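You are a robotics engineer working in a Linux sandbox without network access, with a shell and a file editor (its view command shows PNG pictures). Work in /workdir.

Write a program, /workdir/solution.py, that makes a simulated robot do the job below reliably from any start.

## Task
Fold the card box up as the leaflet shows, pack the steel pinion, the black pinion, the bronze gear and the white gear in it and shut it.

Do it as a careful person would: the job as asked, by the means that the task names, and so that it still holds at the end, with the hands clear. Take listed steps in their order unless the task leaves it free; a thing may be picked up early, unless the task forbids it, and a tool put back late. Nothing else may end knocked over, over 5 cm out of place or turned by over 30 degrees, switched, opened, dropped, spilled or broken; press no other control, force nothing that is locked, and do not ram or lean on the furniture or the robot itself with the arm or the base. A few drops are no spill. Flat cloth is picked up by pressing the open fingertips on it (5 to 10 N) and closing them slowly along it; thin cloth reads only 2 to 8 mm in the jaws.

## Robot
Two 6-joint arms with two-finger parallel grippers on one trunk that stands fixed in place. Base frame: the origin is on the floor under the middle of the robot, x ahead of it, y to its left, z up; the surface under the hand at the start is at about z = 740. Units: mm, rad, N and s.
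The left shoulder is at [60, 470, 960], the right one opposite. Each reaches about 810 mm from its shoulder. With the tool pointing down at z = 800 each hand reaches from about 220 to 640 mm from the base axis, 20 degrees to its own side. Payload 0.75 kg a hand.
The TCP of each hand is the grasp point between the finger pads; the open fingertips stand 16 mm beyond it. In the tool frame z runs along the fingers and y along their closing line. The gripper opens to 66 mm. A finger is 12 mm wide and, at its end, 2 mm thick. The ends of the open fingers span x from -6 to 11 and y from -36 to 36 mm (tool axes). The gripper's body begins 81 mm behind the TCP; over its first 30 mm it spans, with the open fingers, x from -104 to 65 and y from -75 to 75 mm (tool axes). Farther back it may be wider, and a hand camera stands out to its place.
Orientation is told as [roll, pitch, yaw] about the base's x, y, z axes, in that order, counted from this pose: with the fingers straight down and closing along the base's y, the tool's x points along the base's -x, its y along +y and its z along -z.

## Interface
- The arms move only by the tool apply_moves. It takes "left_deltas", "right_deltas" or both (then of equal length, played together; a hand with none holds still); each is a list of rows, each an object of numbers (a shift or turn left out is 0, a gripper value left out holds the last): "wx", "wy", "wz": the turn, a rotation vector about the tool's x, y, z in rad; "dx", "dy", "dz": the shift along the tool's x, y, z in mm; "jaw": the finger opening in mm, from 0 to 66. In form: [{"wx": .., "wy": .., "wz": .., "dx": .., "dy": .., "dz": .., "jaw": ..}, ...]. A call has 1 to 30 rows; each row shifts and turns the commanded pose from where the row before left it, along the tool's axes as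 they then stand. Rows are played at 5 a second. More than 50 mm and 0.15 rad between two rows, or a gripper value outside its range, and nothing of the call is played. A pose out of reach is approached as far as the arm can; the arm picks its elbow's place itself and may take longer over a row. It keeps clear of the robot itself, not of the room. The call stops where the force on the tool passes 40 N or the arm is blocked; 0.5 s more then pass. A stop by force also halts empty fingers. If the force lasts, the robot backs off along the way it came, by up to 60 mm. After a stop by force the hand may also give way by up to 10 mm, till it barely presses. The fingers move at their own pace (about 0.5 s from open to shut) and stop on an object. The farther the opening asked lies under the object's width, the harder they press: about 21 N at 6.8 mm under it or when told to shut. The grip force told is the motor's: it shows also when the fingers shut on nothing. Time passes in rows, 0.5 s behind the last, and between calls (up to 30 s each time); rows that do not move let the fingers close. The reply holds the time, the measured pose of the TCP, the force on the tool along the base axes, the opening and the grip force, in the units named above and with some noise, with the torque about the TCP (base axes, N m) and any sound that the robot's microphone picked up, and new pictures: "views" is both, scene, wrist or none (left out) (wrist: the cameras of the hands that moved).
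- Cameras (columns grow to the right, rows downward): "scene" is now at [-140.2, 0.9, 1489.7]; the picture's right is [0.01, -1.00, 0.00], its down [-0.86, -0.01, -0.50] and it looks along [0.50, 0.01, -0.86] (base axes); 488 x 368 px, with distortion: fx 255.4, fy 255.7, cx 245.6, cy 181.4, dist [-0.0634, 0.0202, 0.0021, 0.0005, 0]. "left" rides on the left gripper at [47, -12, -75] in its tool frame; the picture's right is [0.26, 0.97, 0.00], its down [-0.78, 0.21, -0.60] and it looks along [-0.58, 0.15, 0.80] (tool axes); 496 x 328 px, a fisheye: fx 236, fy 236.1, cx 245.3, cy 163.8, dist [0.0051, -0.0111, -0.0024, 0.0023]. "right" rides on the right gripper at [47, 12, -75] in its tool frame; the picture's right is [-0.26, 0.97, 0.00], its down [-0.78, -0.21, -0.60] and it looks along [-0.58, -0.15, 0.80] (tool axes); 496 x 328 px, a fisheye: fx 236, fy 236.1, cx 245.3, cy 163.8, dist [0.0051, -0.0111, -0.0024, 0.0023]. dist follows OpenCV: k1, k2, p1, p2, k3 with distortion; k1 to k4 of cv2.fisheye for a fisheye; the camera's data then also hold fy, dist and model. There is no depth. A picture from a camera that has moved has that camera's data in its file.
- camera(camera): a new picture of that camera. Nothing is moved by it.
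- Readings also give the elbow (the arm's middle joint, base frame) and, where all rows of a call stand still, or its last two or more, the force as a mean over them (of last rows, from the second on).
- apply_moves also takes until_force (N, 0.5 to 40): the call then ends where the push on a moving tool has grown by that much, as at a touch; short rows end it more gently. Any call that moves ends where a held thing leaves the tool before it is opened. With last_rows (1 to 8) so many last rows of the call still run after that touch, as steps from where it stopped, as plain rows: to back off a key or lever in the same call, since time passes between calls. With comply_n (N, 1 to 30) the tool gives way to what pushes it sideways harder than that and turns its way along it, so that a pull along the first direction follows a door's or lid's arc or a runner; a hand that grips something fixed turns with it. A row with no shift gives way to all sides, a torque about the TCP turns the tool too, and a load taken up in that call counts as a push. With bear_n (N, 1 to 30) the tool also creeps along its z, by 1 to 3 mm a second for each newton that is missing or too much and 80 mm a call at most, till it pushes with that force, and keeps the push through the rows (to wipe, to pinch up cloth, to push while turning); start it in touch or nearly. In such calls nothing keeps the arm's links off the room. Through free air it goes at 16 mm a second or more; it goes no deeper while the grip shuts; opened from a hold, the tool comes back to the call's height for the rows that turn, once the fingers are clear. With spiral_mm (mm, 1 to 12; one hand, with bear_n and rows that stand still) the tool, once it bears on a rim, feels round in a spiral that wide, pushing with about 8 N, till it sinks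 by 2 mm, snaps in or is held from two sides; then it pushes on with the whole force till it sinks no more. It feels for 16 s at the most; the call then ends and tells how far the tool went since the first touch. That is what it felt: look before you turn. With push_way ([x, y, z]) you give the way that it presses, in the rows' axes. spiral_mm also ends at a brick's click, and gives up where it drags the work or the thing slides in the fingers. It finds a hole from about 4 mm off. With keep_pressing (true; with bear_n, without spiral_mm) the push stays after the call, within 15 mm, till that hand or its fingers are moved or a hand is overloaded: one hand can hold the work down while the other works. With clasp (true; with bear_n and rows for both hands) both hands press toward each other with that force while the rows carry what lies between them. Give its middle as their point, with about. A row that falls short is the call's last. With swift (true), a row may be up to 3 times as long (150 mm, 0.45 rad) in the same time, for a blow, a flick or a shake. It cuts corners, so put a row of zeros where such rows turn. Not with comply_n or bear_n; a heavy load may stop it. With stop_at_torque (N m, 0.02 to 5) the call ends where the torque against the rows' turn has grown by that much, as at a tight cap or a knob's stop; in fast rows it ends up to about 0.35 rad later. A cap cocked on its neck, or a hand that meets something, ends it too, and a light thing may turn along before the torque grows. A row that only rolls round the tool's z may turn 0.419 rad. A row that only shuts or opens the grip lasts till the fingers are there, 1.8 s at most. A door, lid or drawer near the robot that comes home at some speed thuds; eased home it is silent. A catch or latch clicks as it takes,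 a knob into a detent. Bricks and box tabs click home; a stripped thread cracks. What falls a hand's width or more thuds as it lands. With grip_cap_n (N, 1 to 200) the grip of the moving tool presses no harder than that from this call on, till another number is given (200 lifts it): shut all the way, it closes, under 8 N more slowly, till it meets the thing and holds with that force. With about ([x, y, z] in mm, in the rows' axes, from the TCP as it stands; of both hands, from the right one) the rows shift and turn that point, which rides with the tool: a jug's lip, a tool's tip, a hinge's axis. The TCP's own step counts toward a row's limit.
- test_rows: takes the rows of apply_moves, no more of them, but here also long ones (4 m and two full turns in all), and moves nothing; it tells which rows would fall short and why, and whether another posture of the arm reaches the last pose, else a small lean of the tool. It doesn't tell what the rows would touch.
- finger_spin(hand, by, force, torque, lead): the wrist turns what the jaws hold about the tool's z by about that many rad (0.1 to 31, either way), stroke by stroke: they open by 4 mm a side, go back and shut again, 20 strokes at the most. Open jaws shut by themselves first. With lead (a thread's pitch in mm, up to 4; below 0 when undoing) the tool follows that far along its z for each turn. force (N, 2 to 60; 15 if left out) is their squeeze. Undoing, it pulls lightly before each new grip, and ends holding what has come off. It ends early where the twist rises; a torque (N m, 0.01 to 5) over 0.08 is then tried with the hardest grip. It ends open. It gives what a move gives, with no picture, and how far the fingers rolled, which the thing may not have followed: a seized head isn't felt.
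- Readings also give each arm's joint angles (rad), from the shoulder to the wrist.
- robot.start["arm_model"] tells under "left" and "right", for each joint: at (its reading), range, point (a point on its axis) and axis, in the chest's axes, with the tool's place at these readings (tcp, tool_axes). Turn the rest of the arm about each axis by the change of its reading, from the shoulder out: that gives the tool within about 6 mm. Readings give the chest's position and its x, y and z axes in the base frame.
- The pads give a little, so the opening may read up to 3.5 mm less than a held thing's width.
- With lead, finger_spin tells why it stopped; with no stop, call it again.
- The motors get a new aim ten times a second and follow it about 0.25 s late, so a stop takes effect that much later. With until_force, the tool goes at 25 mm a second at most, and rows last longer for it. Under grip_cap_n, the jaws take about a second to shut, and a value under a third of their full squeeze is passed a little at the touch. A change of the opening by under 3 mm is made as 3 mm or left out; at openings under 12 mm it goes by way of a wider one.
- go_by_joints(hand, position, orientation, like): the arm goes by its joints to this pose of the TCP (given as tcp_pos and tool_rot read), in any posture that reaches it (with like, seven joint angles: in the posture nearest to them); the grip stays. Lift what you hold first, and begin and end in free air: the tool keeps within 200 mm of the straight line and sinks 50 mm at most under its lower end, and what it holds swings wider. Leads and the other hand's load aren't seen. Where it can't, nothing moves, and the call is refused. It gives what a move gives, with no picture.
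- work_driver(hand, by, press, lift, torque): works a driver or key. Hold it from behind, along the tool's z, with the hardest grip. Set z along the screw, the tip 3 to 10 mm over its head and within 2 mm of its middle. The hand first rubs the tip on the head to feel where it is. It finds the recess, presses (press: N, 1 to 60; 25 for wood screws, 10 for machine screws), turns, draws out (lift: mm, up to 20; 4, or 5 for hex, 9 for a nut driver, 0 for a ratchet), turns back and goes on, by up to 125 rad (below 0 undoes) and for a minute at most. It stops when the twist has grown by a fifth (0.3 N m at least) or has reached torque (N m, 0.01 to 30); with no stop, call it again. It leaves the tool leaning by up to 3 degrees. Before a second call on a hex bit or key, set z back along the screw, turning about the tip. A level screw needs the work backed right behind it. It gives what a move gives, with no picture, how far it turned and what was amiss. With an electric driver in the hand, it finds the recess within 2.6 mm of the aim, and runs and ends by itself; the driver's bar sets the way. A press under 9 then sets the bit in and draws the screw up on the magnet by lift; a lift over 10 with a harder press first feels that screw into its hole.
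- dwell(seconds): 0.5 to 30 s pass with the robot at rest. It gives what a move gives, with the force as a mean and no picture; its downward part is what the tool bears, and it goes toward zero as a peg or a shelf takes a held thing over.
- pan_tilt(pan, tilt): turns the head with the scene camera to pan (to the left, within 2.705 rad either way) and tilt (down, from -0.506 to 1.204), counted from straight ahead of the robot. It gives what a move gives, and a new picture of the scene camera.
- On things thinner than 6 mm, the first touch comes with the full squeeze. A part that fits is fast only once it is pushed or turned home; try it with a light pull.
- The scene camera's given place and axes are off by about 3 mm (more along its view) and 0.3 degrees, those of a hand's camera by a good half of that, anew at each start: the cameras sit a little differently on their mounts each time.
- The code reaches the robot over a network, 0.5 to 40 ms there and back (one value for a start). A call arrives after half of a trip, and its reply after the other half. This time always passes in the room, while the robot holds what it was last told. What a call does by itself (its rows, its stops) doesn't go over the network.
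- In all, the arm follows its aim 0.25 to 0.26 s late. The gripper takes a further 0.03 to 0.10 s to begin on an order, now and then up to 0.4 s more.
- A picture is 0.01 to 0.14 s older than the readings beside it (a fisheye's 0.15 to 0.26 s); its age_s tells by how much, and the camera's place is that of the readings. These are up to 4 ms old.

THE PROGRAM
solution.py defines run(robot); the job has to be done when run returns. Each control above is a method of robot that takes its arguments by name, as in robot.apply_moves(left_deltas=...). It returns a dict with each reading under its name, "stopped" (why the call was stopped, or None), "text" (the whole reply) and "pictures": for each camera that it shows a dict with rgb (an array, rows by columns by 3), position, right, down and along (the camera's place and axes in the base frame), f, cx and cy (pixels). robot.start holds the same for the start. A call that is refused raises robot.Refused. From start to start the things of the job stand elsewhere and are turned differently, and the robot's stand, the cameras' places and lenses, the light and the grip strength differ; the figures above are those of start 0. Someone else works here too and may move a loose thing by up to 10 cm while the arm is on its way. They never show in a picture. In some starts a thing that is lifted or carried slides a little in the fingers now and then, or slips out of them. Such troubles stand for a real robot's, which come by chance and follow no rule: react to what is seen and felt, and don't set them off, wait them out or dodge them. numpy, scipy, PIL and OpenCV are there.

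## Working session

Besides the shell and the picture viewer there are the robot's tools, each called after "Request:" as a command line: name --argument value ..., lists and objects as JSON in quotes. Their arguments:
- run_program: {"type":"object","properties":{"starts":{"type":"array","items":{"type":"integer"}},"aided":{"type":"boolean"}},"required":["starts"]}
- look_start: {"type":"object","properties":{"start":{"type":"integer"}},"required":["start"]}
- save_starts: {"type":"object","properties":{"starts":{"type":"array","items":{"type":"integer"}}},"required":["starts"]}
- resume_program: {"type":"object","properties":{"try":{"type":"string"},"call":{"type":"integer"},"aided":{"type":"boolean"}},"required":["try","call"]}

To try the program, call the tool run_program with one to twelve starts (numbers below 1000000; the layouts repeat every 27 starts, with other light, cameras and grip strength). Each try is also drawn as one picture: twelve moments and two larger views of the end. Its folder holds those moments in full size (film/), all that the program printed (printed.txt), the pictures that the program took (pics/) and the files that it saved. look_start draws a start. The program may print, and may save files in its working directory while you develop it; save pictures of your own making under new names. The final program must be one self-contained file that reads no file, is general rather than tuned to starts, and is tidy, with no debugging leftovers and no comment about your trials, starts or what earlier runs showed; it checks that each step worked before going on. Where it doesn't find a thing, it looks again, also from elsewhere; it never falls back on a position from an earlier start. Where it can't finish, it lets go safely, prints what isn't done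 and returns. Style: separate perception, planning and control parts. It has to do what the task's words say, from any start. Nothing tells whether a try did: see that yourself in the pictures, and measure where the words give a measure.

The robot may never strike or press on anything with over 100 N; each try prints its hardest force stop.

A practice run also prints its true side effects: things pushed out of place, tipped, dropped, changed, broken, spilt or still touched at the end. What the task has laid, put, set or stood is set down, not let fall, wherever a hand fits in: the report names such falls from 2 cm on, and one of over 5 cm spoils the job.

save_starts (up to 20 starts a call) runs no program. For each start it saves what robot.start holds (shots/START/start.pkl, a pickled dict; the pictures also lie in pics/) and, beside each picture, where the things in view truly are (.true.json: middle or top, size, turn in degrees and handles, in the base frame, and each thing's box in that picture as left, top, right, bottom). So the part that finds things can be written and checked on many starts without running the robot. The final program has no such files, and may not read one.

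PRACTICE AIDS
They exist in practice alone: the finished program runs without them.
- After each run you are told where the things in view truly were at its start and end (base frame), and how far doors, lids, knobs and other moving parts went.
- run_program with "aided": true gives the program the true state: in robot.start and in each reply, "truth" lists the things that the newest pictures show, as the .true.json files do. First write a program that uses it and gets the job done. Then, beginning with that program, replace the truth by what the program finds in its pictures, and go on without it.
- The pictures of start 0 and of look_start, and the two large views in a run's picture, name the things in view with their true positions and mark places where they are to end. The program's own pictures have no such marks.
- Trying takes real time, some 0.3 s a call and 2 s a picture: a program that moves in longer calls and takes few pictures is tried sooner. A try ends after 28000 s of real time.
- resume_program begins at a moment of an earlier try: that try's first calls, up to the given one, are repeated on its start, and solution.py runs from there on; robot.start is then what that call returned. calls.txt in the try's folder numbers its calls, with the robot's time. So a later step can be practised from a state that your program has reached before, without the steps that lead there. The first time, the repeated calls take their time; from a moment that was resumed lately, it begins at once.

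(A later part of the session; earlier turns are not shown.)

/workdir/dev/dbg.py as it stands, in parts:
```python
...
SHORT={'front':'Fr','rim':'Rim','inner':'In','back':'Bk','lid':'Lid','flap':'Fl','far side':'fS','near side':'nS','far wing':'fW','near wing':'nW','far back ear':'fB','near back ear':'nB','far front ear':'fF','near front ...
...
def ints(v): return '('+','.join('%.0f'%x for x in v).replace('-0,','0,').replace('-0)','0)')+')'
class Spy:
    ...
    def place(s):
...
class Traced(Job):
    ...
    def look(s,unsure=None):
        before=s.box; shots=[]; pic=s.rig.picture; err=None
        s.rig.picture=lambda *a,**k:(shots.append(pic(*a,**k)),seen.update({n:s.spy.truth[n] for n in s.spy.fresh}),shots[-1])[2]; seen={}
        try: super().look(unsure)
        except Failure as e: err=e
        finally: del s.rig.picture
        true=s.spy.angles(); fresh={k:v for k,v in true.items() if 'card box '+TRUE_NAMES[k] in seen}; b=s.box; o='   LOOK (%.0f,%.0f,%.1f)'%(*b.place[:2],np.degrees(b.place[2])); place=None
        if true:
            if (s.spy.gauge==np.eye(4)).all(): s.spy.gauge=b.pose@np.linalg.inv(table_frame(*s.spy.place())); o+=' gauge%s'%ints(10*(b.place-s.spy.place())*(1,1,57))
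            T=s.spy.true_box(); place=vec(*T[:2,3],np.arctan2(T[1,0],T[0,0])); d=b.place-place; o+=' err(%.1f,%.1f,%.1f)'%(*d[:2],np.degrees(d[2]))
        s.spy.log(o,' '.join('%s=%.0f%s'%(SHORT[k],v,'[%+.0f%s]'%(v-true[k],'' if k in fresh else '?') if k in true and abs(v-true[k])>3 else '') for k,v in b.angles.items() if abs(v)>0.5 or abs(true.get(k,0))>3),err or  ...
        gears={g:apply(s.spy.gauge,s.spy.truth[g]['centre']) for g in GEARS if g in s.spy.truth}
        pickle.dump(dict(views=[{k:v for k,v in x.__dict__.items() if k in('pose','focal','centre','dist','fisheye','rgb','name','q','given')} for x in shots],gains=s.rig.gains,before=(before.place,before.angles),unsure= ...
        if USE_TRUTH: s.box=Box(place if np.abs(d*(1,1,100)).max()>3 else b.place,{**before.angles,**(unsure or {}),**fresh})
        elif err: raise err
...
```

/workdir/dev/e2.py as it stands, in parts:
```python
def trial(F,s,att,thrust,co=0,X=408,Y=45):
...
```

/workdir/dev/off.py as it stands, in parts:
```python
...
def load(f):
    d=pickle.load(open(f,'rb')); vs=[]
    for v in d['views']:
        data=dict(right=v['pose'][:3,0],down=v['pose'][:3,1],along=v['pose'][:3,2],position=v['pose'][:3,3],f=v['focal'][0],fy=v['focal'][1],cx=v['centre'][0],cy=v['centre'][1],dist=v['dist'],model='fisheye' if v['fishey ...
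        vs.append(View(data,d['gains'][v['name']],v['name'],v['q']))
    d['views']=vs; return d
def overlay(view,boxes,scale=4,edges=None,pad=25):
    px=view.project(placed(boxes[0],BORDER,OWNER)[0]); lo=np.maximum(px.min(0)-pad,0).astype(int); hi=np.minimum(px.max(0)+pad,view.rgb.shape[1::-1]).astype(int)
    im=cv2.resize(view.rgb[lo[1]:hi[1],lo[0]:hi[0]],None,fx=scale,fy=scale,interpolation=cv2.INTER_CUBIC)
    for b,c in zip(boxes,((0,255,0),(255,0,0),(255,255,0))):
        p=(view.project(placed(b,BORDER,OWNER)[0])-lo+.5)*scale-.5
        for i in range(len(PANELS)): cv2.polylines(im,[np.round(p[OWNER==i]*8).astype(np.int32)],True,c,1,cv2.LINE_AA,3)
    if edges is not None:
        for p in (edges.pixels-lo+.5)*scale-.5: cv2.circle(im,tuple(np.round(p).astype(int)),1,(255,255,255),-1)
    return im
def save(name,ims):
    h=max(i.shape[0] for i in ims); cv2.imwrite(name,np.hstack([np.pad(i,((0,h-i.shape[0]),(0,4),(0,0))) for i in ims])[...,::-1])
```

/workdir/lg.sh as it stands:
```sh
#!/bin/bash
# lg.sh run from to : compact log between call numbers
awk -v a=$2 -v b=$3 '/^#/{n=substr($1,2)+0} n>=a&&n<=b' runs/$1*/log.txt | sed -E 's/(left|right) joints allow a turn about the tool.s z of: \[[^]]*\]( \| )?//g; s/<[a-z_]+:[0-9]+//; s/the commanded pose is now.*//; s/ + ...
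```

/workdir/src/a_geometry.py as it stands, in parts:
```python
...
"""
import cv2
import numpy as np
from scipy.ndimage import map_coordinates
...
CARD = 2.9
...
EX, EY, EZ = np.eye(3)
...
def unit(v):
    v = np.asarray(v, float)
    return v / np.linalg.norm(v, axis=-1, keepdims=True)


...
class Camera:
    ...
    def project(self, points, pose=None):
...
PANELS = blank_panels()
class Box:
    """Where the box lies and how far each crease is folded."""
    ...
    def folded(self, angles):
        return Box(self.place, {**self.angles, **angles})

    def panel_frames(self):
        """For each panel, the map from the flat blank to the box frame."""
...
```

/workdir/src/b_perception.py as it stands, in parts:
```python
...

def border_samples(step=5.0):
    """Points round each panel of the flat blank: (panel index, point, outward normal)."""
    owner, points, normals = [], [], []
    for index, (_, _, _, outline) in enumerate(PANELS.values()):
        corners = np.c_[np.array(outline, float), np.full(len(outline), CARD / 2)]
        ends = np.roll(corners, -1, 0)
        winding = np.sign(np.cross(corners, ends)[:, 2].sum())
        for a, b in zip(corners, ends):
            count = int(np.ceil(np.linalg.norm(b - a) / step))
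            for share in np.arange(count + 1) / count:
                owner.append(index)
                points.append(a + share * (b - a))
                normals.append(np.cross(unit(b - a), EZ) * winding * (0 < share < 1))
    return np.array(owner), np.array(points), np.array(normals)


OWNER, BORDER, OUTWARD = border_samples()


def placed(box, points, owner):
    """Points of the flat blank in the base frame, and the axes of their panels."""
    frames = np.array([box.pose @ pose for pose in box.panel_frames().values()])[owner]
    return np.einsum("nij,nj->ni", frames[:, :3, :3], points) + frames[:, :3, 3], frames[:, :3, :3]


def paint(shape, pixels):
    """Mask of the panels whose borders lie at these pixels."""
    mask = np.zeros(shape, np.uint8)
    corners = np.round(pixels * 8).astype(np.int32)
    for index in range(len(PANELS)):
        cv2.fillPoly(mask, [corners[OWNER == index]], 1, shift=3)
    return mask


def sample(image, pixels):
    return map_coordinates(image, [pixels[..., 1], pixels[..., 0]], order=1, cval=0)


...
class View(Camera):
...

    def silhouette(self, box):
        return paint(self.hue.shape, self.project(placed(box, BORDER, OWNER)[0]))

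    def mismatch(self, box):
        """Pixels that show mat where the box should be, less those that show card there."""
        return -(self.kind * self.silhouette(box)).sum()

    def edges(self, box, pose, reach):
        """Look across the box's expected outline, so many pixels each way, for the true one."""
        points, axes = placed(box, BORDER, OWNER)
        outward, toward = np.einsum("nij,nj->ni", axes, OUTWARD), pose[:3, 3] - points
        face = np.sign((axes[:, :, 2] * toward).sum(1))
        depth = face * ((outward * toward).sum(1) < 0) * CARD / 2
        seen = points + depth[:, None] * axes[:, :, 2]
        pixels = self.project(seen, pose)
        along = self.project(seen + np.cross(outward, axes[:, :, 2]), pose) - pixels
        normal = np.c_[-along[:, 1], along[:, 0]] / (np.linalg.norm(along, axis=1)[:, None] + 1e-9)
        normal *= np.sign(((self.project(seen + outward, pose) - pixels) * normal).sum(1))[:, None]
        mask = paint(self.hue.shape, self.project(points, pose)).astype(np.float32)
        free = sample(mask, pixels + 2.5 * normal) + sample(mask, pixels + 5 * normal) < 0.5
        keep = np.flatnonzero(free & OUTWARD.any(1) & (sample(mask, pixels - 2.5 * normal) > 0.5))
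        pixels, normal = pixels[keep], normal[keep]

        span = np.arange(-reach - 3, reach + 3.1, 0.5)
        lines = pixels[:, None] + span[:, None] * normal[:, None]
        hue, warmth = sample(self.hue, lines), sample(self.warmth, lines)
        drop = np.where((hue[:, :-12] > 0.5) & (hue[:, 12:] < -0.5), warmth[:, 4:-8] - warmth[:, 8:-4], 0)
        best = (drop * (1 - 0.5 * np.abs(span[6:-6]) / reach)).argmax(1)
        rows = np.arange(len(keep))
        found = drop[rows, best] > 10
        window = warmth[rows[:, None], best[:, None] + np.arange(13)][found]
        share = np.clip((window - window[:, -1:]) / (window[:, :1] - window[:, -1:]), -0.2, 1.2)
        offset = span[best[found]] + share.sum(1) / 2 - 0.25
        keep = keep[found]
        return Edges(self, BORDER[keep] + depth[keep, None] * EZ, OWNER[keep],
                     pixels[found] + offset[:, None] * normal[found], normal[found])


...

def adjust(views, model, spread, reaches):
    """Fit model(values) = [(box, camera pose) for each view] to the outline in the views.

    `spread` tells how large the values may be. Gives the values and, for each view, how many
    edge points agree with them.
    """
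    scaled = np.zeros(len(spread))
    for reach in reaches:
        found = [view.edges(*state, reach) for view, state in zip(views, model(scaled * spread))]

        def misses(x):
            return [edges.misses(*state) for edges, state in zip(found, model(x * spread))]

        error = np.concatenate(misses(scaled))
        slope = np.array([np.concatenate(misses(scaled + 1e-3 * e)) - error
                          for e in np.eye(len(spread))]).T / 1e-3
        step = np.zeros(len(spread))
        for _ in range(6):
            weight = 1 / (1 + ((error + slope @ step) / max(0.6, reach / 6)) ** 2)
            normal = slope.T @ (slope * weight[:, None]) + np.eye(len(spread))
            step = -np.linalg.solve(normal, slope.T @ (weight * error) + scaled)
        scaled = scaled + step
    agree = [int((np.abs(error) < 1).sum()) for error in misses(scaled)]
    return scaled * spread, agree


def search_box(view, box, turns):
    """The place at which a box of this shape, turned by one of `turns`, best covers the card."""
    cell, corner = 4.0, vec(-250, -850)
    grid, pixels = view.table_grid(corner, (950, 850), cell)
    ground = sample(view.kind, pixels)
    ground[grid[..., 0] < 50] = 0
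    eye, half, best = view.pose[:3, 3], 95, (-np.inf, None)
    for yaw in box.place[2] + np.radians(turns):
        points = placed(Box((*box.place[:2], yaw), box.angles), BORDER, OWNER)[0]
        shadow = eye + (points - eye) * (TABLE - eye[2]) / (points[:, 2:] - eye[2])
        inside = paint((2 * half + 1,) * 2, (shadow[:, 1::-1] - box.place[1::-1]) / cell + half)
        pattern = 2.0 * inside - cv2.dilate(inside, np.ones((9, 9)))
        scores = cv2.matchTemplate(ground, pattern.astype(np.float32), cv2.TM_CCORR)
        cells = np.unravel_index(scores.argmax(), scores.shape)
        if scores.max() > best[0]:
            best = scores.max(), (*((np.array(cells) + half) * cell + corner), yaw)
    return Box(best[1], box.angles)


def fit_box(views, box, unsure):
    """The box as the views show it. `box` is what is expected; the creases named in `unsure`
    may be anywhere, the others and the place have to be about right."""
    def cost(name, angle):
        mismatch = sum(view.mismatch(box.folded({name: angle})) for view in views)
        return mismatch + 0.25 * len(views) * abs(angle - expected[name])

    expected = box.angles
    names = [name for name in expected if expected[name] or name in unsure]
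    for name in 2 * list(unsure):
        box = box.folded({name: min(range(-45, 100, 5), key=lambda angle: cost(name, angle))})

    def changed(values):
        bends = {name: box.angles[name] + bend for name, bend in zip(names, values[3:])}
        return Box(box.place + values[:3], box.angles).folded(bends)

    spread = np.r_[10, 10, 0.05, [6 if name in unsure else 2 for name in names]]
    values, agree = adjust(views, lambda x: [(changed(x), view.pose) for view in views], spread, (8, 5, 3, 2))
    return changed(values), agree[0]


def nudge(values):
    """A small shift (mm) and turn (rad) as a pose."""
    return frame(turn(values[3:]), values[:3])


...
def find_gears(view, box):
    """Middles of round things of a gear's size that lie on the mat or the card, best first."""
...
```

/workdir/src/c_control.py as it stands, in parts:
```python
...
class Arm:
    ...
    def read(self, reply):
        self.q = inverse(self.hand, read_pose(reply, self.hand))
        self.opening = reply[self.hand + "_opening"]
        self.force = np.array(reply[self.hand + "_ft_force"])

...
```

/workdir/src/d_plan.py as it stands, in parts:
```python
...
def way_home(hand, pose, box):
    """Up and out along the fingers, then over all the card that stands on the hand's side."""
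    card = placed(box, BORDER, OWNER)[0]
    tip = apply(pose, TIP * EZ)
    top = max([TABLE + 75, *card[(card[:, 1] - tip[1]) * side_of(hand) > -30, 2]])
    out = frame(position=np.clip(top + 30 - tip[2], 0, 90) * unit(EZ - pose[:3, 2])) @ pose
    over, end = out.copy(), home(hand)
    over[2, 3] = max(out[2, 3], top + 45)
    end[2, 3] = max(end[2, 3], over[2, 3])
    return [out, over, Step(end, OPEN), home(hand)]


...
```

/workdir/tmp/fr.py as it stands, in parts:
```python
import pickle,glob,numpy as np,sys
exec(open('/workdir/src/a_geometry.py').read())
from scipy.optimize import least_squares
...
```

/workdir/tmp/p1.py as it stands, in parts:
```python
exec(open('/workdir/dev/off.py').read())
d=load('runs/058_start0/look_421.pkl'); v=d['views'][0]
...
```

View /workdir/tmp/a.png

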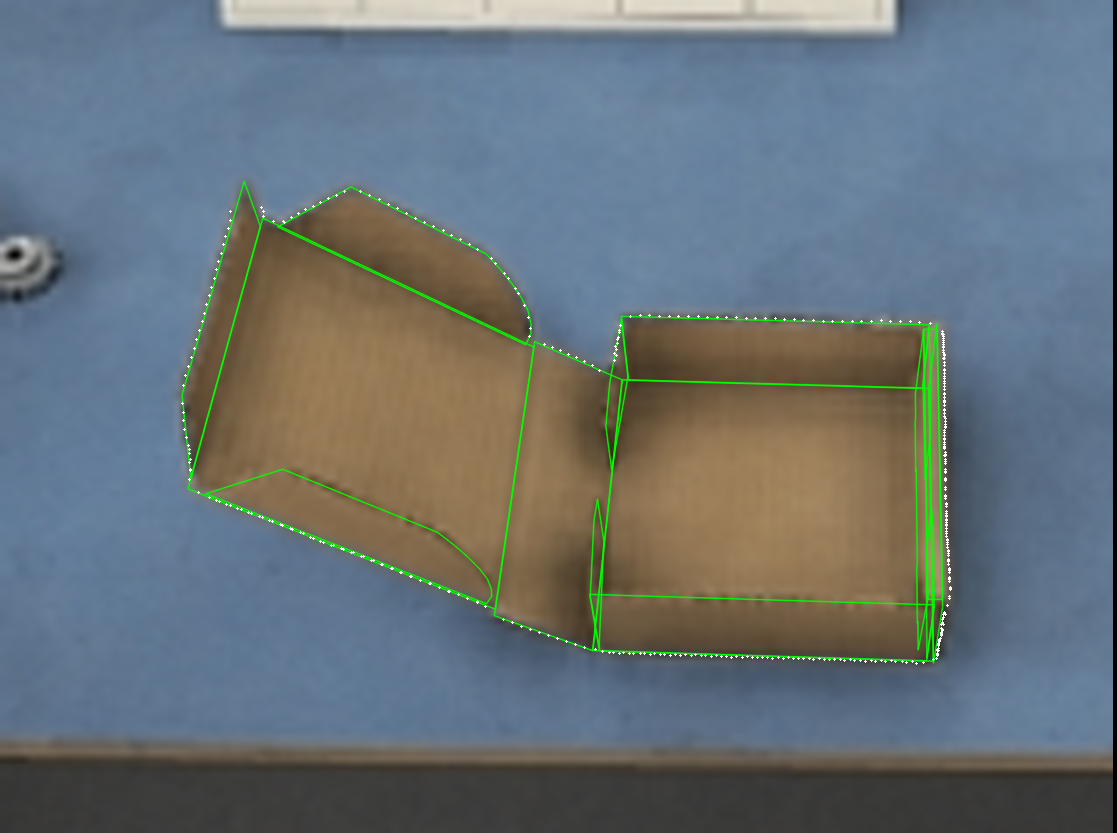

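```bash
cd /workdir; ./lg.sh 061_start0 100 129 | cut -c1-230; grep -n "left the tool" runs/05[5-9]*/log.txt runs/06*/log.txt | cut -c1-220; ./lg.sh 058_start0 462 490 | cut -c1-220
```

```text
   LOOK (379,25,-0.7) err(0.0,0.0,-0.0)
== 100 t160 setting the gears aside
#101 pick:1134  L(226,76,77) e(0,2,-0) F(-16,11,1) j66
#102 pick:1134 pic left
#103 pick:1139  L(224,77,14) e(-3,3,-5) F(-9,6,4) j56
#104 pick:1139  L(230,73,21) e(3,-2,2) F(7,-4,-3) j56
#105 pick:1139  L(225,76,15) e(-2,2,-4) F(14,-10,-6) j56
#106 pick:1139  L(227,74,19) e(0,-1,0) F(2,-2,-6) j56
#107 pick:1140  L(227,73,20) e(1,-1,1) F(4,-3,-5) j31
#108 pick:1141  L(224,75,14) e(-3,1,-1) F(4,-2,5) j31
#109 pick:1142  L(224,76,14) e(0,1,1) F(-3,2,-5) j23 st(604,101,750,0)
#110 carry:1155  L(194,253,37) e(27,-144,17) F(3,-1,-0) j0 st(591,183,749,0) stopped in row 8 (left hand): the held thing left the tool;
!!  stopped in row 8 (left hand): the held thing left the tool;
#111 let_go:1091  L(194,253,36) e(-1,0,-0) F(-4,0,-2) j0
#112 let_go:1093  L(-83,495,170) e(2,1,0) F(11,2,-1) j66
#113 let_go:1095 go_by_joints
#114 let_go:1095 go_by_joints
   LOOK (379,25,-0.6) err(0.0,-0.0,0.0)
== 115 t182 setting the gears aside
#116 pick:1134  L(207,158,73) e(-1,1,-2) F(-17,10,1) j66
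#117 pick:1134 pic left
#118 pick:1139  L(209,157,17) e(-1,0,-1) F(4,-2,4) j56
#119 pick:1140  L(209,158,14) e(-1,1,-3) F(-7,4,3) j31
#120 pick:1141  L(209,158,12) e(-1,1,-1) F(8,-4,12) j31
#121 pick:1142  L(208,158,13) e(-1,0,1) F(-1,1,-3) j23
#122 carry:1155  L(166,396,16) e(-1,-1,-2) F(3,-1,3) j23 st(552,422,754,0)
#123 carry:1155  L(166,398,16) e(-1,1,-3) F(10,-1,-8) j23 st(552,424,753,1)
#124 carry:1155  L(166,396,18) e(-1,-1,-1) F(14,0,-8) j23 st(552,423,755,1)
#125 carry:1157  L(164,397,12) e(-3,0,-1) F(5,1,9) j23 st(551,423,749,0)
#126 carry:1158  L(167,396,15) e(3,-1,3) F(3,0,-6) j35
#127 carry:1159  L(166,397,84) e(-1,-1,-2) F(-1,-1,-6) j35
#128 let_go:1091  L(166,397,85) e(-1,-1,-1) F(-1,0,-5) j35
#129 let_go:1093  L(-85,494,170) e(0,0,-0) F(10,2,-1) j66
runs/055_start0/log.txt:93:#84 pick:1103<park:1128  L(186,272,15) e(0,0,0) F(-2,0,3) j0 br(557,312,750,0) left joints allow a turn about the tool's z of: [2.967, -2.967] | stopped in row 4 (left hand): the held thing lef
runs/055_start0/log.txt:94:!!  the move was stopped: stopped in row 4 (left hand): the held thing left the tool; the commanded pose is now the measured one
runs/055_start0/log.txt:410:#332 carry:1116<park:1129  L(226,68,36) e(0,0,0) F(1,0,-1) j0 st(594,106,749,0) left joints allow a turn about the tool's z of: [2.967, -2.967] | stopped in row 3 (left hand): the held thing l
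runs/055_start0/log.txt:411:!!  the move was stopped: stopped in row 3 (left hand): the held thing left the tool; the commanded pose is now the measured one
runs/058_start0/log.txt:524:#478 carry:1142<pack_one:1192  L(-28,-26,58) e(3,0,7) F(-2,2,-1) j0 br(331,-12,752,0) stopped in row 27 (left hand): the held thing left the tool; the commanded pose is now the measured one
runs/058_start0/log.txt:525:!!  the move was stopped: stopped in row 27 (left hand): the held thing left the tool; the commanded pose is now the measured one
runs/061_start0/log.txt:119:#110 carry:1155<park:1166  L(194,253,37) e(27,-144,17) F(3,-1,-0) j0 st(591,183,749,0) stopped in row 8 (left hand): the held thing left the tool; the commanded pose is now the measured one
runs/061_start0/log.txt:120:!!  stopped in row 8 (left hand): the held thing left the tool; the commanded pose is now the measured one
#462 carry:1142  L(-30,28,24) e(1,-3,2) F(-5,5,-3) j23 bl(329,44,761,1)
#463 carry:1142  L(-32,34,17) e(-2,3,-4) F(8,-12,-6) j23 bl(326,50,755,0)
#464 carry:1142  L(-30,31,23) e(1,0,1) F(0,0,-8) j23 bl(329,47,760,0)
#465 carry:1144  L(-30,33,15) e(1,2,-1) F(-1,3,5) j23 bl(328,49,753,0)
#466 carry:1145  L(-28,30,19) e(2,-3,4) F(-2,2,-6) j35
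#467 carry:1146  L(-29,29,90) e(2,-2,4) F(0,1,-6) j35
#468 let_go:1080  L(-29,29,91) e(2,-2,6) F(0,0,-7) j35
#469 let_go:1082  L(-72,508,170) e(1,-1,-0) F(1,-1,4) j66
   LOOK (358,4,-2.1) err(-0.4,-5.1,-0.4) Fr=92 Rim=93 In=86 Bk=34 Lid=3 Fl=56[-3] fS=88 fW=86 fB=86 fF=87 nS=90 nW=86 nB=87 nF=88
== 470 t972 packing the gears
#471 pick:1121  L(190,476,79) e(2,-2,4) F(-13,-2,1) j66
#472 pick:1121 pic left
#473 pick:1126  L(193,475,22) e(4,-3,4) F(3,1,5) j56
#474 pick:1126  L(190,478,17) e(1,0,-0) F(3,0,4) j56
#475 pick:1127  L(189,478,16) e(0,0,-2) F(3,0,3) j31
#476 pick:1128  L(189,478,11) e(0,0,-1) F(5,1,10) j31
#477 pick:1129  L(189,477,12) e(0,0,1) F(3,0,-0) j23 br(559,488,750,0)
#478 carry:1142  L(-28,-26,58) e(3,0,7) F(-2,2,-1) j0 br(331,-12,752,0) stopped in row 27 (left hand): the held thing left the tool;
!!  the move was stopped: stopped in row 27 (left hand): the held thing left the tool;
#479 let_go:1080  L(-28,-26,58) e(0,0,-0) F(-2,2,0) j0
#480 let_go:1082  L(-72,507,170) e(0,-3,0) F(1,0,5) j66
   LOOK (358,4,-2.1) err(-0.5,-5.3,-0.4) Fr=92 Rim=93 In=86 Bk=34 Lid=3 Fl=56[-3] fS=88 fW=86 fB=86 fF=87 nS=90 nW=86 nB=87 nF=88
== 481 t994 packing the gears
!!  no gear is in sight
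   LOOK (358,4,-2.1) err(-0.5,-5.3,-0.5) Fr=92 Rim=93 In=86 Bk=33 Lid=3 Fl=56[-3] fS=88 fW=86 fB=86 fF=87 nS=90 nW=86 nB=87 nF=88
== 482 t994 packing the gears
!!  no gear is in sight
   LOOK (358,4,-2.1) err(-0.5,-5.2,-0.4) Fr=92 Rim=93 In=86 Bk=34 Lid=3 Fl=56[-3] fS=88 fW=86 fB=86 fF=87 nS=90 nW=86 nB=87 nF=88
== 483 t994 packing the gears
!!  no gear is in sight
   LOOK (358,4,-2.1) err(-0.5,-5.2,-0.5) Fr=92 Rim=93 In=86 Bk=33 Lid=3 Fl=56[-3] fS=88 fW=86 fB=86 fF=87 nS=90 nW=86 nB=87 nF=88
== 484 t994 packing the gears
!!  no gear is in sight
   LOOK (358,4,-2.1) err(-0.5,-5.2,-0.5) Fr=92 Rim=93 In=86 Bk=33 Lid=3 Fl=56[-3] fS=88 fW=86 fB=86 fF=87 nS=90 nW=86 nB=87 nF=88
== 485 t994 packing the gears
end
== 485 t994 end
```

```bash
cd /workdir; cp -r src bak/src_062; python3 - <<'E'
p='src/b_perception.py'; s=open(p).read()
old=s[s.index("def border_samples("):s.index("def sample(image, pixels):")]
new='''def border_samples(step=5.0):
    """Points round both faces of each panel of the flat blank: (face number, point, outward normal)."""
    faces, points, normals = [], [], []
    for face, ((*_, outline), height) in enumerate(product(PANELS.values(), (0, CARD))):
        corners = np.c_[np.array(outline, float), np.full(len(outline), height)]
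        ends = np.roll(corners, -1, 0)
        winding = np.sign(np.cross(corners, ends)[:, 2].sum())
        for a, b in zip(corners, ends):
            count = int(np.ceil(np.linalg.norm(b - a) / step))
            for share in np.arange(count) / count:
                faces.append(face)
                points.append(a + share * (b - a))
                normals.append(np.cross(unit(b - a), EZ) * winding * (share > 0))
    return np.array(faces), np.array(points), np.array(normals)


FACE, BORDER, OUTWARD = border_samples()
ROUGH = ~OUTWARD.any(1) | (np.arange(len(FACE)) % 10 == 0)  # the corners and a few points between


def placed(box, chosen=ROUGH):
    """Chosen points of the border in the base frame, and the axes of their panels."""
    frames = (box.pose @ np.array(list(box.panel_frames().values())))[FACE[chosen] // 2]
    return np.einsum("nij,nj->ni", frames[:, :3, :3], BORDER[chosen]) + frames[:, :3, 3], frames[:, :3, :3]


def paint(shape, pixels, chosen=ROUGH):
    """Mask of the panels whose borders lie at these pixels."""
    mask = np.zeros(shape, np.uint8)
    for corners in np.split(np.round(pixels * 8).astype(np.int32), np.flatnonzero(np.diff(FACE[chosen])) + 1):
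        cv2.fillPoly(mask, [corners], 1, shift=3)
    return mask


'''
s=s.replace(old,new)
old=s[s.index("    def silhouette(self, box):"):s.index("        span = np.arange(-reach - 3")]
new='''    def silhouette(self, box):
        return paint(self.hue.shape, self.project(placed(box)[0]))

    def mismatch(self, box):
        """Pixels that show mat where the box should be, less those that show card there."""
        return -cv2.sumElems(self.kind * self.silhouette(box))[0]

    def outline(self, box, pose):
        """The border points that lie on the box's expected outline, their pixels and its normals."""
        points, axes = placed(box, ...)
        outward = np.einsum("nij,nj->ni", axes, OUTWARD)
        away = outward + axes[:, :, 2] * np.sign(BORDER[:, 2:] - CARD / 2)
        pixels = self.project(points, pose)
        along = self.project(points + np.cross(outward, axes[:, :, 2]), pose) - pixels
        normal = np.c_[-along[:, 1], along[:, 0]] / (np.linalg.norm(along, axis=1)[:, None] + 1e-9)
        normal *= np.sign(((self.project(points + away, pose) - pixels) * normal).sum(1))[:, None]
        fine = paint(tuple(5 * n for n in self.hue.shape), 5 * pixels, ...)

        def covered(offset):
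            return map_coordinates(fine, 5 * (pixels + offset * normal).T[::-1], order=0) > 0

        keep = OUTWARD.any(1) & covered(-2.5) & ~np.any([covered(d) for d in (0.35, 1, 2.5, 5)], 0)
        return np.flatnonzero(keep), pixels[keep], normal[keep]

    def edges(self, box, pose, reach):
        """Look across the box's expected outline, so many pixels each way, for the true one."""
        keep, pixels, normal = self.outline(box, pose)
'''
s=s.replace(old,new)
old=s[s.index("        keep = keep[found]\n"):s.index("def adjust(")]
new='''        return Edges(self, keep[found], pixels[found] + offset[:, None] * normal[found], normal[found])


class Edges:
    """Points of the border, and the lines in a picture on which they were found."""

    def __init__(self, view, chosen, pixels, normals):
        self.view, self.chosen, self.pixels, self.normals = view, chosen, pixels, normals

    def misses(self, box, pose):
        seen = self.view.project(placed(box, self.chosen)[0], pose)
        return ((seen - self.pixels) * self.normals).sum(1)


'''
s=s.replace(old,new)
s=s.replace("placed(Box((*box.place[:2], yaw), box.angles), BORDER, OWNER)[0]","placed(Box((*box.place[:2], yaw), box.angles))[0]")
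old=s[s.index("def fit_box(views, box, unsure):"):s.index("def nudge(values):")]
new='''def search_creases(views, box, unsure):
    """Try the unsure creases at all angles, alone and with the next panel keeping its direction."""
    def cost(trial):
        change = sum(abs(trial.angles[name] - first[name]) for name in unsure)
        return sum(view.mismatch(trial) for view in views) + 0.25 * len(views) * change

    first = box.angles
    pairs = [(name, None) for name in unsure] + [(PANELS[name][0], name) for name in unsure]
    for name, child in 2 * [pair for pair in pairs if pair[0] in unsure]:
        trials = [box]
        for angle in range(-45 if "ear" in name else -15, 111, 5):
            angles = {child: box.angles[child] + box.angles[name] - angle} if child else {}
            if all(-45 <= bend <= 110 for bend in angles.values()):
                trials.append(box.folded({name: angle, **angles}))
        box = min(trials, key=cost)
    return box


def fit_box(views, box, unsure=()):
    """Fit a box that is about right to the views; also gives how many edge points agree."""
    def changed(values):
        bends = {name: box.angles[name] + bend for name, bend in zip(names, values[3:])}
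        return Box(box.place + values[:3], box.angles).folded(bends)

    names = [name for name, angle in box.angles.items() if abs(angle) > 3 or name in unsure]
    spread = np.r_[10, 10, 0.05, [6 if name in unsure else 2 for name in names]]
    values, agree = adjust(views, lambda x: [(changed(x), view.pose) for view in views], spread, (8, 5, 3, 2))
    return changed(values), agree[0]


def find_box(views, before, hoped):
    """The box after work on some creases, which may have got to the hoped-for angles or not."""
    found = []
    for share in (1, 0.5, 0) if hoped else (1,):
        box = before.folded({name: share * angle + (1 - share) * before.angles[name]
                             for name, angle in hoped.items()})
        box = search_creases(views[:1], search_box(views[0], box, range(-24, 25, 3)), hoped)
        box = search_creases(views, search_box(views[0], box, (-3, -1.5, 0, 1.5, 3)), hoped)
        box, agree = fit_box(views, box, hoped)
        found.append((sum(view.mismatch(box) for view in views) - 15 * share, box, agree))
    return min(found, key=lambda result: result[0])[1:]


'''
s=s.replace(old,new)
open(p,'w').write(s)
p='src/a_geometry.py'; s=open(p).read()
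s=s.replace("import cv2\n","from itertools import product\n\nimport cv2\n",1)
open(p,'w').write(s)
p='src/d_plan.py'; s=open(p).read()
s=s.replace("placed(box, BORDER, OWNER)[0]","placed(box, ...)[0]")
open(p,'w').write(s)
p='dev/off.py'; s=open(p).read()
s=s.replace("placed(boxes[0],BORDER,OWNER)","placed(boxes[0],...)").replace("placed(b,BORDER,OWNER)","placed(b,...)").replace("p[OWNER==i]","p[FACE==2*i+1]")
open(p,'w').write(s)
E
cat > tmp/p2.py <<'E'
exec(open('/workdir/dev/off.py').read())
files=sum([sorted(glob.glob('runs/%s/look_*.pkl'%a)) for a in sys.argv[2:]],[])
for f in files:
    d=load(f)
    if sys.argv[1] not in d['doing'] or (not d['unsure'] and sys.argv[1]==''): continue
    t=time.time(); b,agree=find_box(d['views'],Box(*d['before']),d['unsure']); e=b.place-d['place']; true=d['true']
    print(f[5:].replace('/look','').replace('.pkl',''),d['doing'][:22],'%.1fs'%(time.time()-t),agree,'err(%.1f,%.1f,%.1f)'%(*e[:2],np.degrees(e[2])),' '.join('%s=%.0f%s'%(SHORT[k],v,'[%+.0f%s]'%(v-true[k],'' if k in d['fresh'] else '?') if k in true and abs(v-true[k])>3 else '') for k,v in b.angles.items() if k in d['unsure']),flush=True)
E
python3 tmp/p2.py "" 058_start0 061_start11
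```

```text
058_start0_166 folding the near side  1.5s 355 err(-0.4,0.3,0.3) nS=88 nB=10[+26] nF=-16
058_start0_208 folding the far side u 1.5s 378 err(0.6,0.5,0.8) fS=95 fB=-42 fF=-41
058_start0_247 folding the front ears 0.9s 355 err(1.0,0.3,0.7) fF=86 nF=87
058_start0_285 folding the back ears  0.9s 349 err(-0.8,0.2,0.1) fB=89 nB=87
058_start0_324 raising the front wall 1.0s 314 err(-0.4,0.8,0.6) Fr=48 Rim=15[+13?] In=8[-11]
058_start0_338 rolling the inner wall 0.9s 303 err(-0.1,0.3,0.0) Fr=88 Rim=71[-5?] In=105
058_start0_367 raising the back wall 1.0s 287 err(0.1,-0.2,0.0) Bk=38 Lid=8 Fl=1
058_start0_387 folding the near wing 0.9s 323 err(0.3,0.5,1.0) Fl=-16 nW=86
058_start0_404 folding the far wing 0.6s 312 err(-0.4,-0.0,-0.2) Fl=-17 fW=89
058_start0_421 folding the flap 1.0s 281 err(0.0,-0.7,0.1) Bk=36 Lid=3 Fl=58
061_start11_167 folding the near side  1.5s 360 err(0.8,-0.0,-0.5) nS=79 nB=-1 nF=-1
061_start11_215 folding the far side u 1.4s 365 err(0.4,0.7,0.3) fS=88 fB=-17 fF=-15
061_start11_257 folding the front ears 0.9s 352 err(-0.3,0.3,-0.1) fF=84 nF=72[-15]
061_start11_303 folding the back ears  1.0s 352 err(0.6,-0.0,-0.2) fB=90[+3] nB=95[+8]
061_start11_343 raising the front wall 1.0s 308 err(0.8,0.3,-0.0) Fr=49 Rim=10[+8?] In=10[-7]
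061_start11_359 rolling the inner wall 1.0s 317 err(0.7,0.5,-0.1) Fr=54[-35?] Rim=-14[-31] In=95[-17?]
```

```bash
cd /workdir; python3 - <<'E'
p='src/b_perception.py'; s=open(p).read()
old=s[s.index("def find_box(views, before, hoped):"):s.index("def nudge(values):")]
new='''def find_box(views, before, hoped):
    """The box after work on some creases, which may have got to the hoped-for angles or not."""
    def candidate(share):
        box = before.folded({name: share * angle + (1 - share) * before.angles[name]
                             for name, angle in hoped.items()})
        box = search_creases(views[:1], search_box(views[0], box, range(-24, 25, 3)), hoped)
        place = fit_box(views[:1], search_box(views[0], box, (-1.5, 0, 1.5)), hoped)[0].place
        box = search_creases(views, Box(place, box.angles), hoped)
        return sum(view.mismatch(box) - 50 * share for view in views), box

    best = min(map(candidate, (1, 0.5, 0) if hoped else (1,)), key=lambda found: found[0])[1]
    return fit_box(views, best, hoped)


'''
s=s.replace(old,new)
open(p,'w').write(s)
E
python3 tmp/p2.py "" 058_start0 058_start5 058_start11 058_start20 057_start0 057_start5 > tmp/o1.txt &
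python3 tmp/p2.py "" 061_start0 061_start5 061_start11 061_start20 060_start20 062_start11 057_start11 057_start20 > tmp/o2.txt; wait; cat tmp/o1.txt tmp/o2.txt | grep "\[\|err(.*[2-9]\.[0-9].*)"; cat tmp/o1.txt tmp/o2.txt | wc -l
```

```text
058_start0_166 folding the near side  1.5s 356 err(-0.4,0.3,0.3) nS=88 nB=14[+30] nF=-16
058_start0_324 raising the front wall 1.0s 312 err(-0.5,0.7,0.6) Fr=48 Rim=11[+10?] In=11[-8]
058_start0_338 rolling the inner wall 0.9s 301 err(-0.1,0.3,0.0) Fr=88 Rim=71[-5?] In=105
058_start11_290 folding the back ears  0.9s 349 err(0.7,-0.0,-0.3) fB=91[+4] nB=88
058_start11_328 raising the front wall 1.0s 313 err(1.1,0.0,0.1) Fr=48 Rim=10[+9?] In=11[-7]
058_start11_343 rolling the inner wall 1.0s 297 err(0.7,0.3,-0.7) Fr=87 Rim=71[-5?] In=105
058_start20_287 folding the back ears  0.9s 361 err(-0.9,-0.6,0.2) fB=90[+3] nB=96[+9]
058_start20_325 raising the front wall 1.0s 322 err(0.3,0.6,0.3) Fr=50 Rim=5[+4?] In=13[-5]
058_start20_339 rolling the inner wall 1.0s 303 err(0.9,0.6,0.5) Fr=50[-7?] Rim=32 In=103[+35?]
057_start0_285 folding the back ears  0.9s 342 err(-0.2,-0.0,0.3) fB=88 nB=92[+4]
057_start0_322 raising the front wall 1.0s 315 err(0.7,1.0,0.7) Fr=48[-3?] Rim=16[+15?] In=11[-12]
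057_start0_332 rolling the inner wall 1.1s 320 err(1.7,0.6,0.5) Fr=40[-15?] Rim=64[+50?] In=106[+82?]
061_start0_180 folding the near side  1.5s 347 err(-0.8,0.2,0.4) nS=87 nB=-12 nF=13[+26]
061_start0_312 folding the back ears  0.9s 345 err(-0.1,0.4,0.2) fB=88 nB=90[+3]
061_start0_351 raising the front wall 1.0s 311 err(-0.7,0.3,0.5) Fr=49 Rim=10[+9?] In=8[-7]
061_start0_368 rolling the inner wall 1.0s 323 err(-0.3,0.7,-0.2) Fr=57[+6?] Rim=-3[-59?] In=95[+59?]
061_start5_305 folding the back ears  0.9s 363 err(-0.4,-0.8,-0.3) fB=89 nB=91[+4]
061_start5_340 raising the front wall 1.0s 330 err(0.8,-0.2,-0.6) Fr=49 Rim=12[+11?] In=7[-10]
061_start5_357 rolling the inner wall 1.0s 334 err(0.3,-0.0,-0.0) Fr=51 Rim=72[+17?] In=105[+65?]
061_start11_343 raising the front wall 1.0s 309 err(0.8,0.3,0.0) Fr=49 Rim=10[+9?] In=10[-7]
061_start11_359 rolling the inner wall 1.1s 319 err(0.7,0.6,-0.1) Fr=54[-35?] Rim=-14[-31] In=95[-17?]
061_start20_312 folding the back ears  0.9s 360 err(-0.2,-0.5,0.4) fB=89[+3] nB=87
061_start20_350 raising the front wall 1.0s 320 err(-0.2,0.6,0.4) Fr=49 Rim=7[+6?] In=10[-5?]
061_start20_367 rolling the inner wall 1.0s 358 err(-0.2,0.6,0.5) Fr=50 Rim=53 In=104[+58?]
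062_start11_364 rolling the inner wall 1.0s 316 err(1.3,0.5,-0.5) Fr=47[-45?] Rim=76[+35?] In=106[+63?]
057_start11_312 raising the front wall 1.0s 303 err(0.1,-0.1,-0.3) Fr=50 Rim=10[+8?] In=13[-9]
057_start11_322 rolling the inner wall 1.0s 311 err(1.5,0.0,-0.0) Fr=30[-24?] Rim=67[+56?] In=102[+78?]
057_start20_360 raising the front wall 1.0s 307 err(0.1,0.3,0.1) Fr=48 Rim=14[+13?] In=7[-11]
057_start20_370 rolling the inner wall 1.0s 305 err(0.9,-0.5,-0.2) Fr=29[-25?] Rim=61[+49?] In=104[+81?]
75
```

```bash
cd /workdir; cat > tmp/p3.py <<'E'
exec(open('/workdir/dev/off.py').read())
ims=[]
for f in sys.argv[1:]:
    d=load('runs/%s/look_%s.pkl'%tuple(f.rsplit('_',1)))
    b,agree=find_box(d['views'],Box(*d['before']),d['unsure'])
    T=Box(d['place'],{**d['before'][1],**d['true']})
    ims+=[overlay(v,[T,b],3 if v.name=='scene' else 2) for v in d['views']]
save('tmp/a.png',ims)
E
python3 tmp/p3.py 058_start0_166 061_start20_367
```

```text
(no output)
```

View /workdir/tmp/a.png

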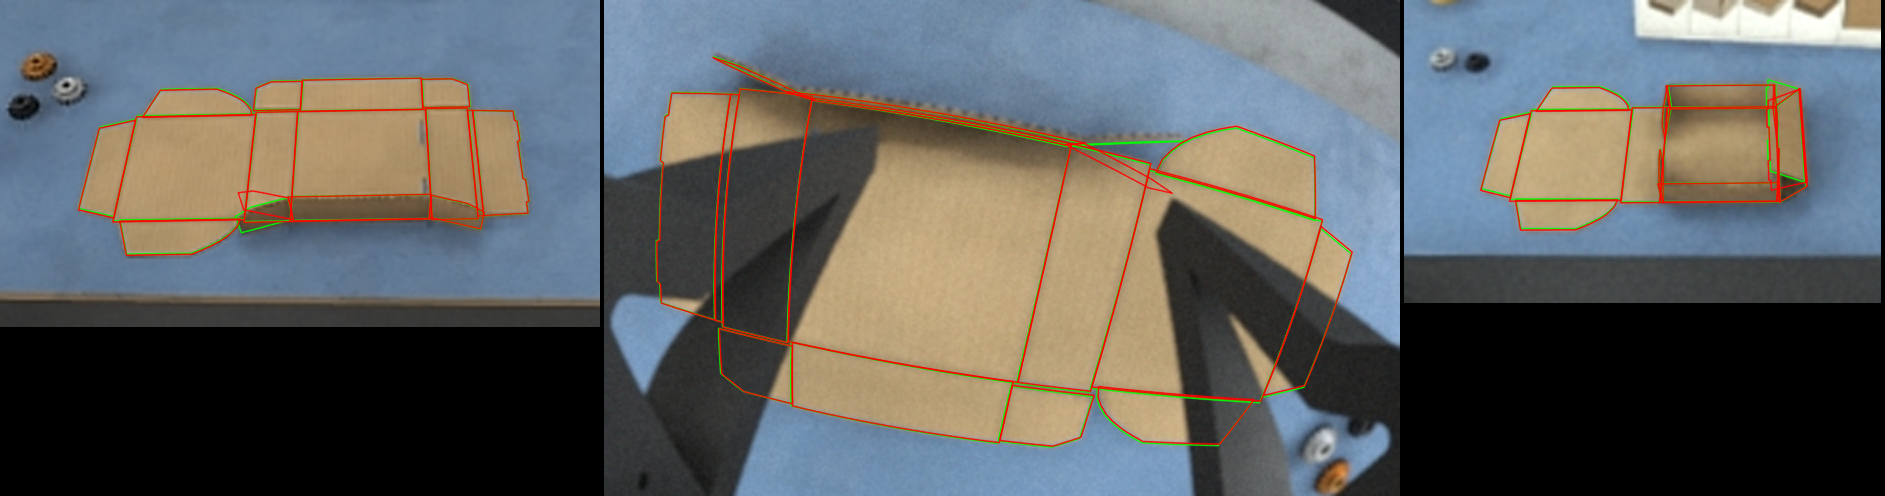

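```bash
cd /workdir; python3 - <<'E'
p='src/b_perception.py'; s=open(p).read()
old=s[s.index("def search_creases(views, box, unsure):"):s.index("def fit_box(")]
new='''def search_creases(views, box, ranges):
    """Try creases through their ranges, alone and with the next panel keeping its direction."""
    def cost(trial):
        change = sum(abs(trial.angles[name] - first[name]) for name in ranges)
        return sum(view.mismatch(trial) + 0.25 * change for view in views)

    first = box.angles
    pairs = [(name, None) for name in ranges] + [(PANELS[name][0], name) for name in ranges]
    for name, child in 2 * [pair for pair in pairs if pair[0] in ranges]:
        trials = [box]
        for angle in np.arange(*ranges[name], 4):
            angles = {name: angle}
            if child:
                angles[child] = np.clip(box.angles[child] + box.angles[name] - angle, *ranges[child])
            trials.append(box.folded(angles))
        box = min(trials, key=cost)
    return box


'''
s=s.replace(old,new)
old=s[s.index("def find_box(views, before, hoped):"):s.index("def nudge(values):")]
new='''def find_box(views, before, hoped):
    """The box after work on some creases, which may have got to the hoped-for angles or not."""
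    def candidate(share):
        box = before.folded({name: share * angle + (1 - share) * before.angles[name]
                             for name, angle in hoped.items()})
        box = search_creases(views[:1], search_box(views[0], box, range(-24, 25, 3)), ranges)
        place = fit_box(views[:1], search_box(views[0], box, (-1.5, 0, 1.5)), hoped)[0].place
        box = search_creases(views, Box(place, box.angles), ranges)
        return sum(view.mismatch(box) - 50 * share for view in views), box

    ranges = {name: (min(before.angles[name] - 4, angle - 20), max(before.angles[name] + 4, angle + 20))
              for name, angle in hoped.items()}
    best = min(map(candidate, (1, 0.5, 0) if hoped else (1,)), key=lambda found: found[0])[1]
    return fit_box(views, best, hoped)


'''
s=s.replace(old,new)
open(p,'w').write(s)
E
python3 tmp/p2.py "side" 061_start0 061_start5 061_start11 061_start20 &
cat > tmp/p4.py <<'E'
exec(open('/workdir/dev/off.py').read())
ims=[]
for f in sorted(glob.glob('runs/058_start0/look_4[2-8]*.pkl'))[:5]:
    d=load(f); v=d['views'][0]; b,_=find_box([v],Box(*d['before']),{})
    g=find_gears(v,b); print(f,np.round(g).tolist(),[ints(x) for x in d['gears'].values()])
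ims.append(overlay(v,[b],6))
save('tmp/a.png',ims)
E
python3 tmp/p4.py; wait
```

```text
061_start0_068 setting the gears asid 0.1s 348 err(0.4,-0.2,0.0) 
061_start0_084 setting the gears asid 0.1s 350 err(0.4,-0.2,0.0) 
061_start0_100 setting the gears asid 0.1s 346 err(0.5,-0.1,0.0) 
061_start0_115 setting the gears asid 0.1s 347 err(0.5,-0.2,0.0) 
061_start0_130 setting the gears asid 0.1s 347 err(0.5,-0.2,0.0) 
runs/058_start0/look_421.pkl [[557.0, -477.0], [488.0, 480.0], [516.0, 431.0], [559.0, 483.0]] ['(520,429,749)', '(493,484,749)', '(564,484,749)', '(554,-478,749)']
runs/058_start0/look_436.pkl [[394.0, 43.0], [488.0, 481.0], [557.0, -477.0], [559.0, 483.0]] ['(390,43,752)', '(493,484,749)', '(564,484,749)', '(554,-478,749)']
runs/058_start0/look_451.pkl [[397.0, -17.0], [488.0, 481.0], [394.0, 43.0], [559.0, 483.0]] ['(390,43,752)', '(493,484,749)', '(564,484,749)', '(394,-17,752)']
runs/058_start0/look_470.pkl [[397.0, -17.0], [394.0, 43.0], [559.0, 483.0], [329.0, 47.0]] ['(390,43,752)', '(326,46,752)', '(564,484,749)', '(394,-17,752)']
runs/058_start0/look_481.pkl [[397.0, -17.0], [394.0, 43.0], [324.0, -15.0], [329.0, 47.0]] ['(390,43,752)', '(326,46,752)', '(329,-15,752)', '(394,-17,752)']Traceback (most recent call last):
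  File "/workdir/tmp/p2.py", line 6, in <module>
    t=time.time(); b,agree=find_box(d['views'],Box(*d['before']),d['unsure']); e=b.place-d['place']; true=d['true']
                           ~~~~~~~~^^^^^^^^^^^^^^^^^^^^^^^^^^^^^^^^^^^^^^^^^^
  File "<string>", line 446, in find_box
AttributeError: 'NoneType' object has no attribute 'items'
```

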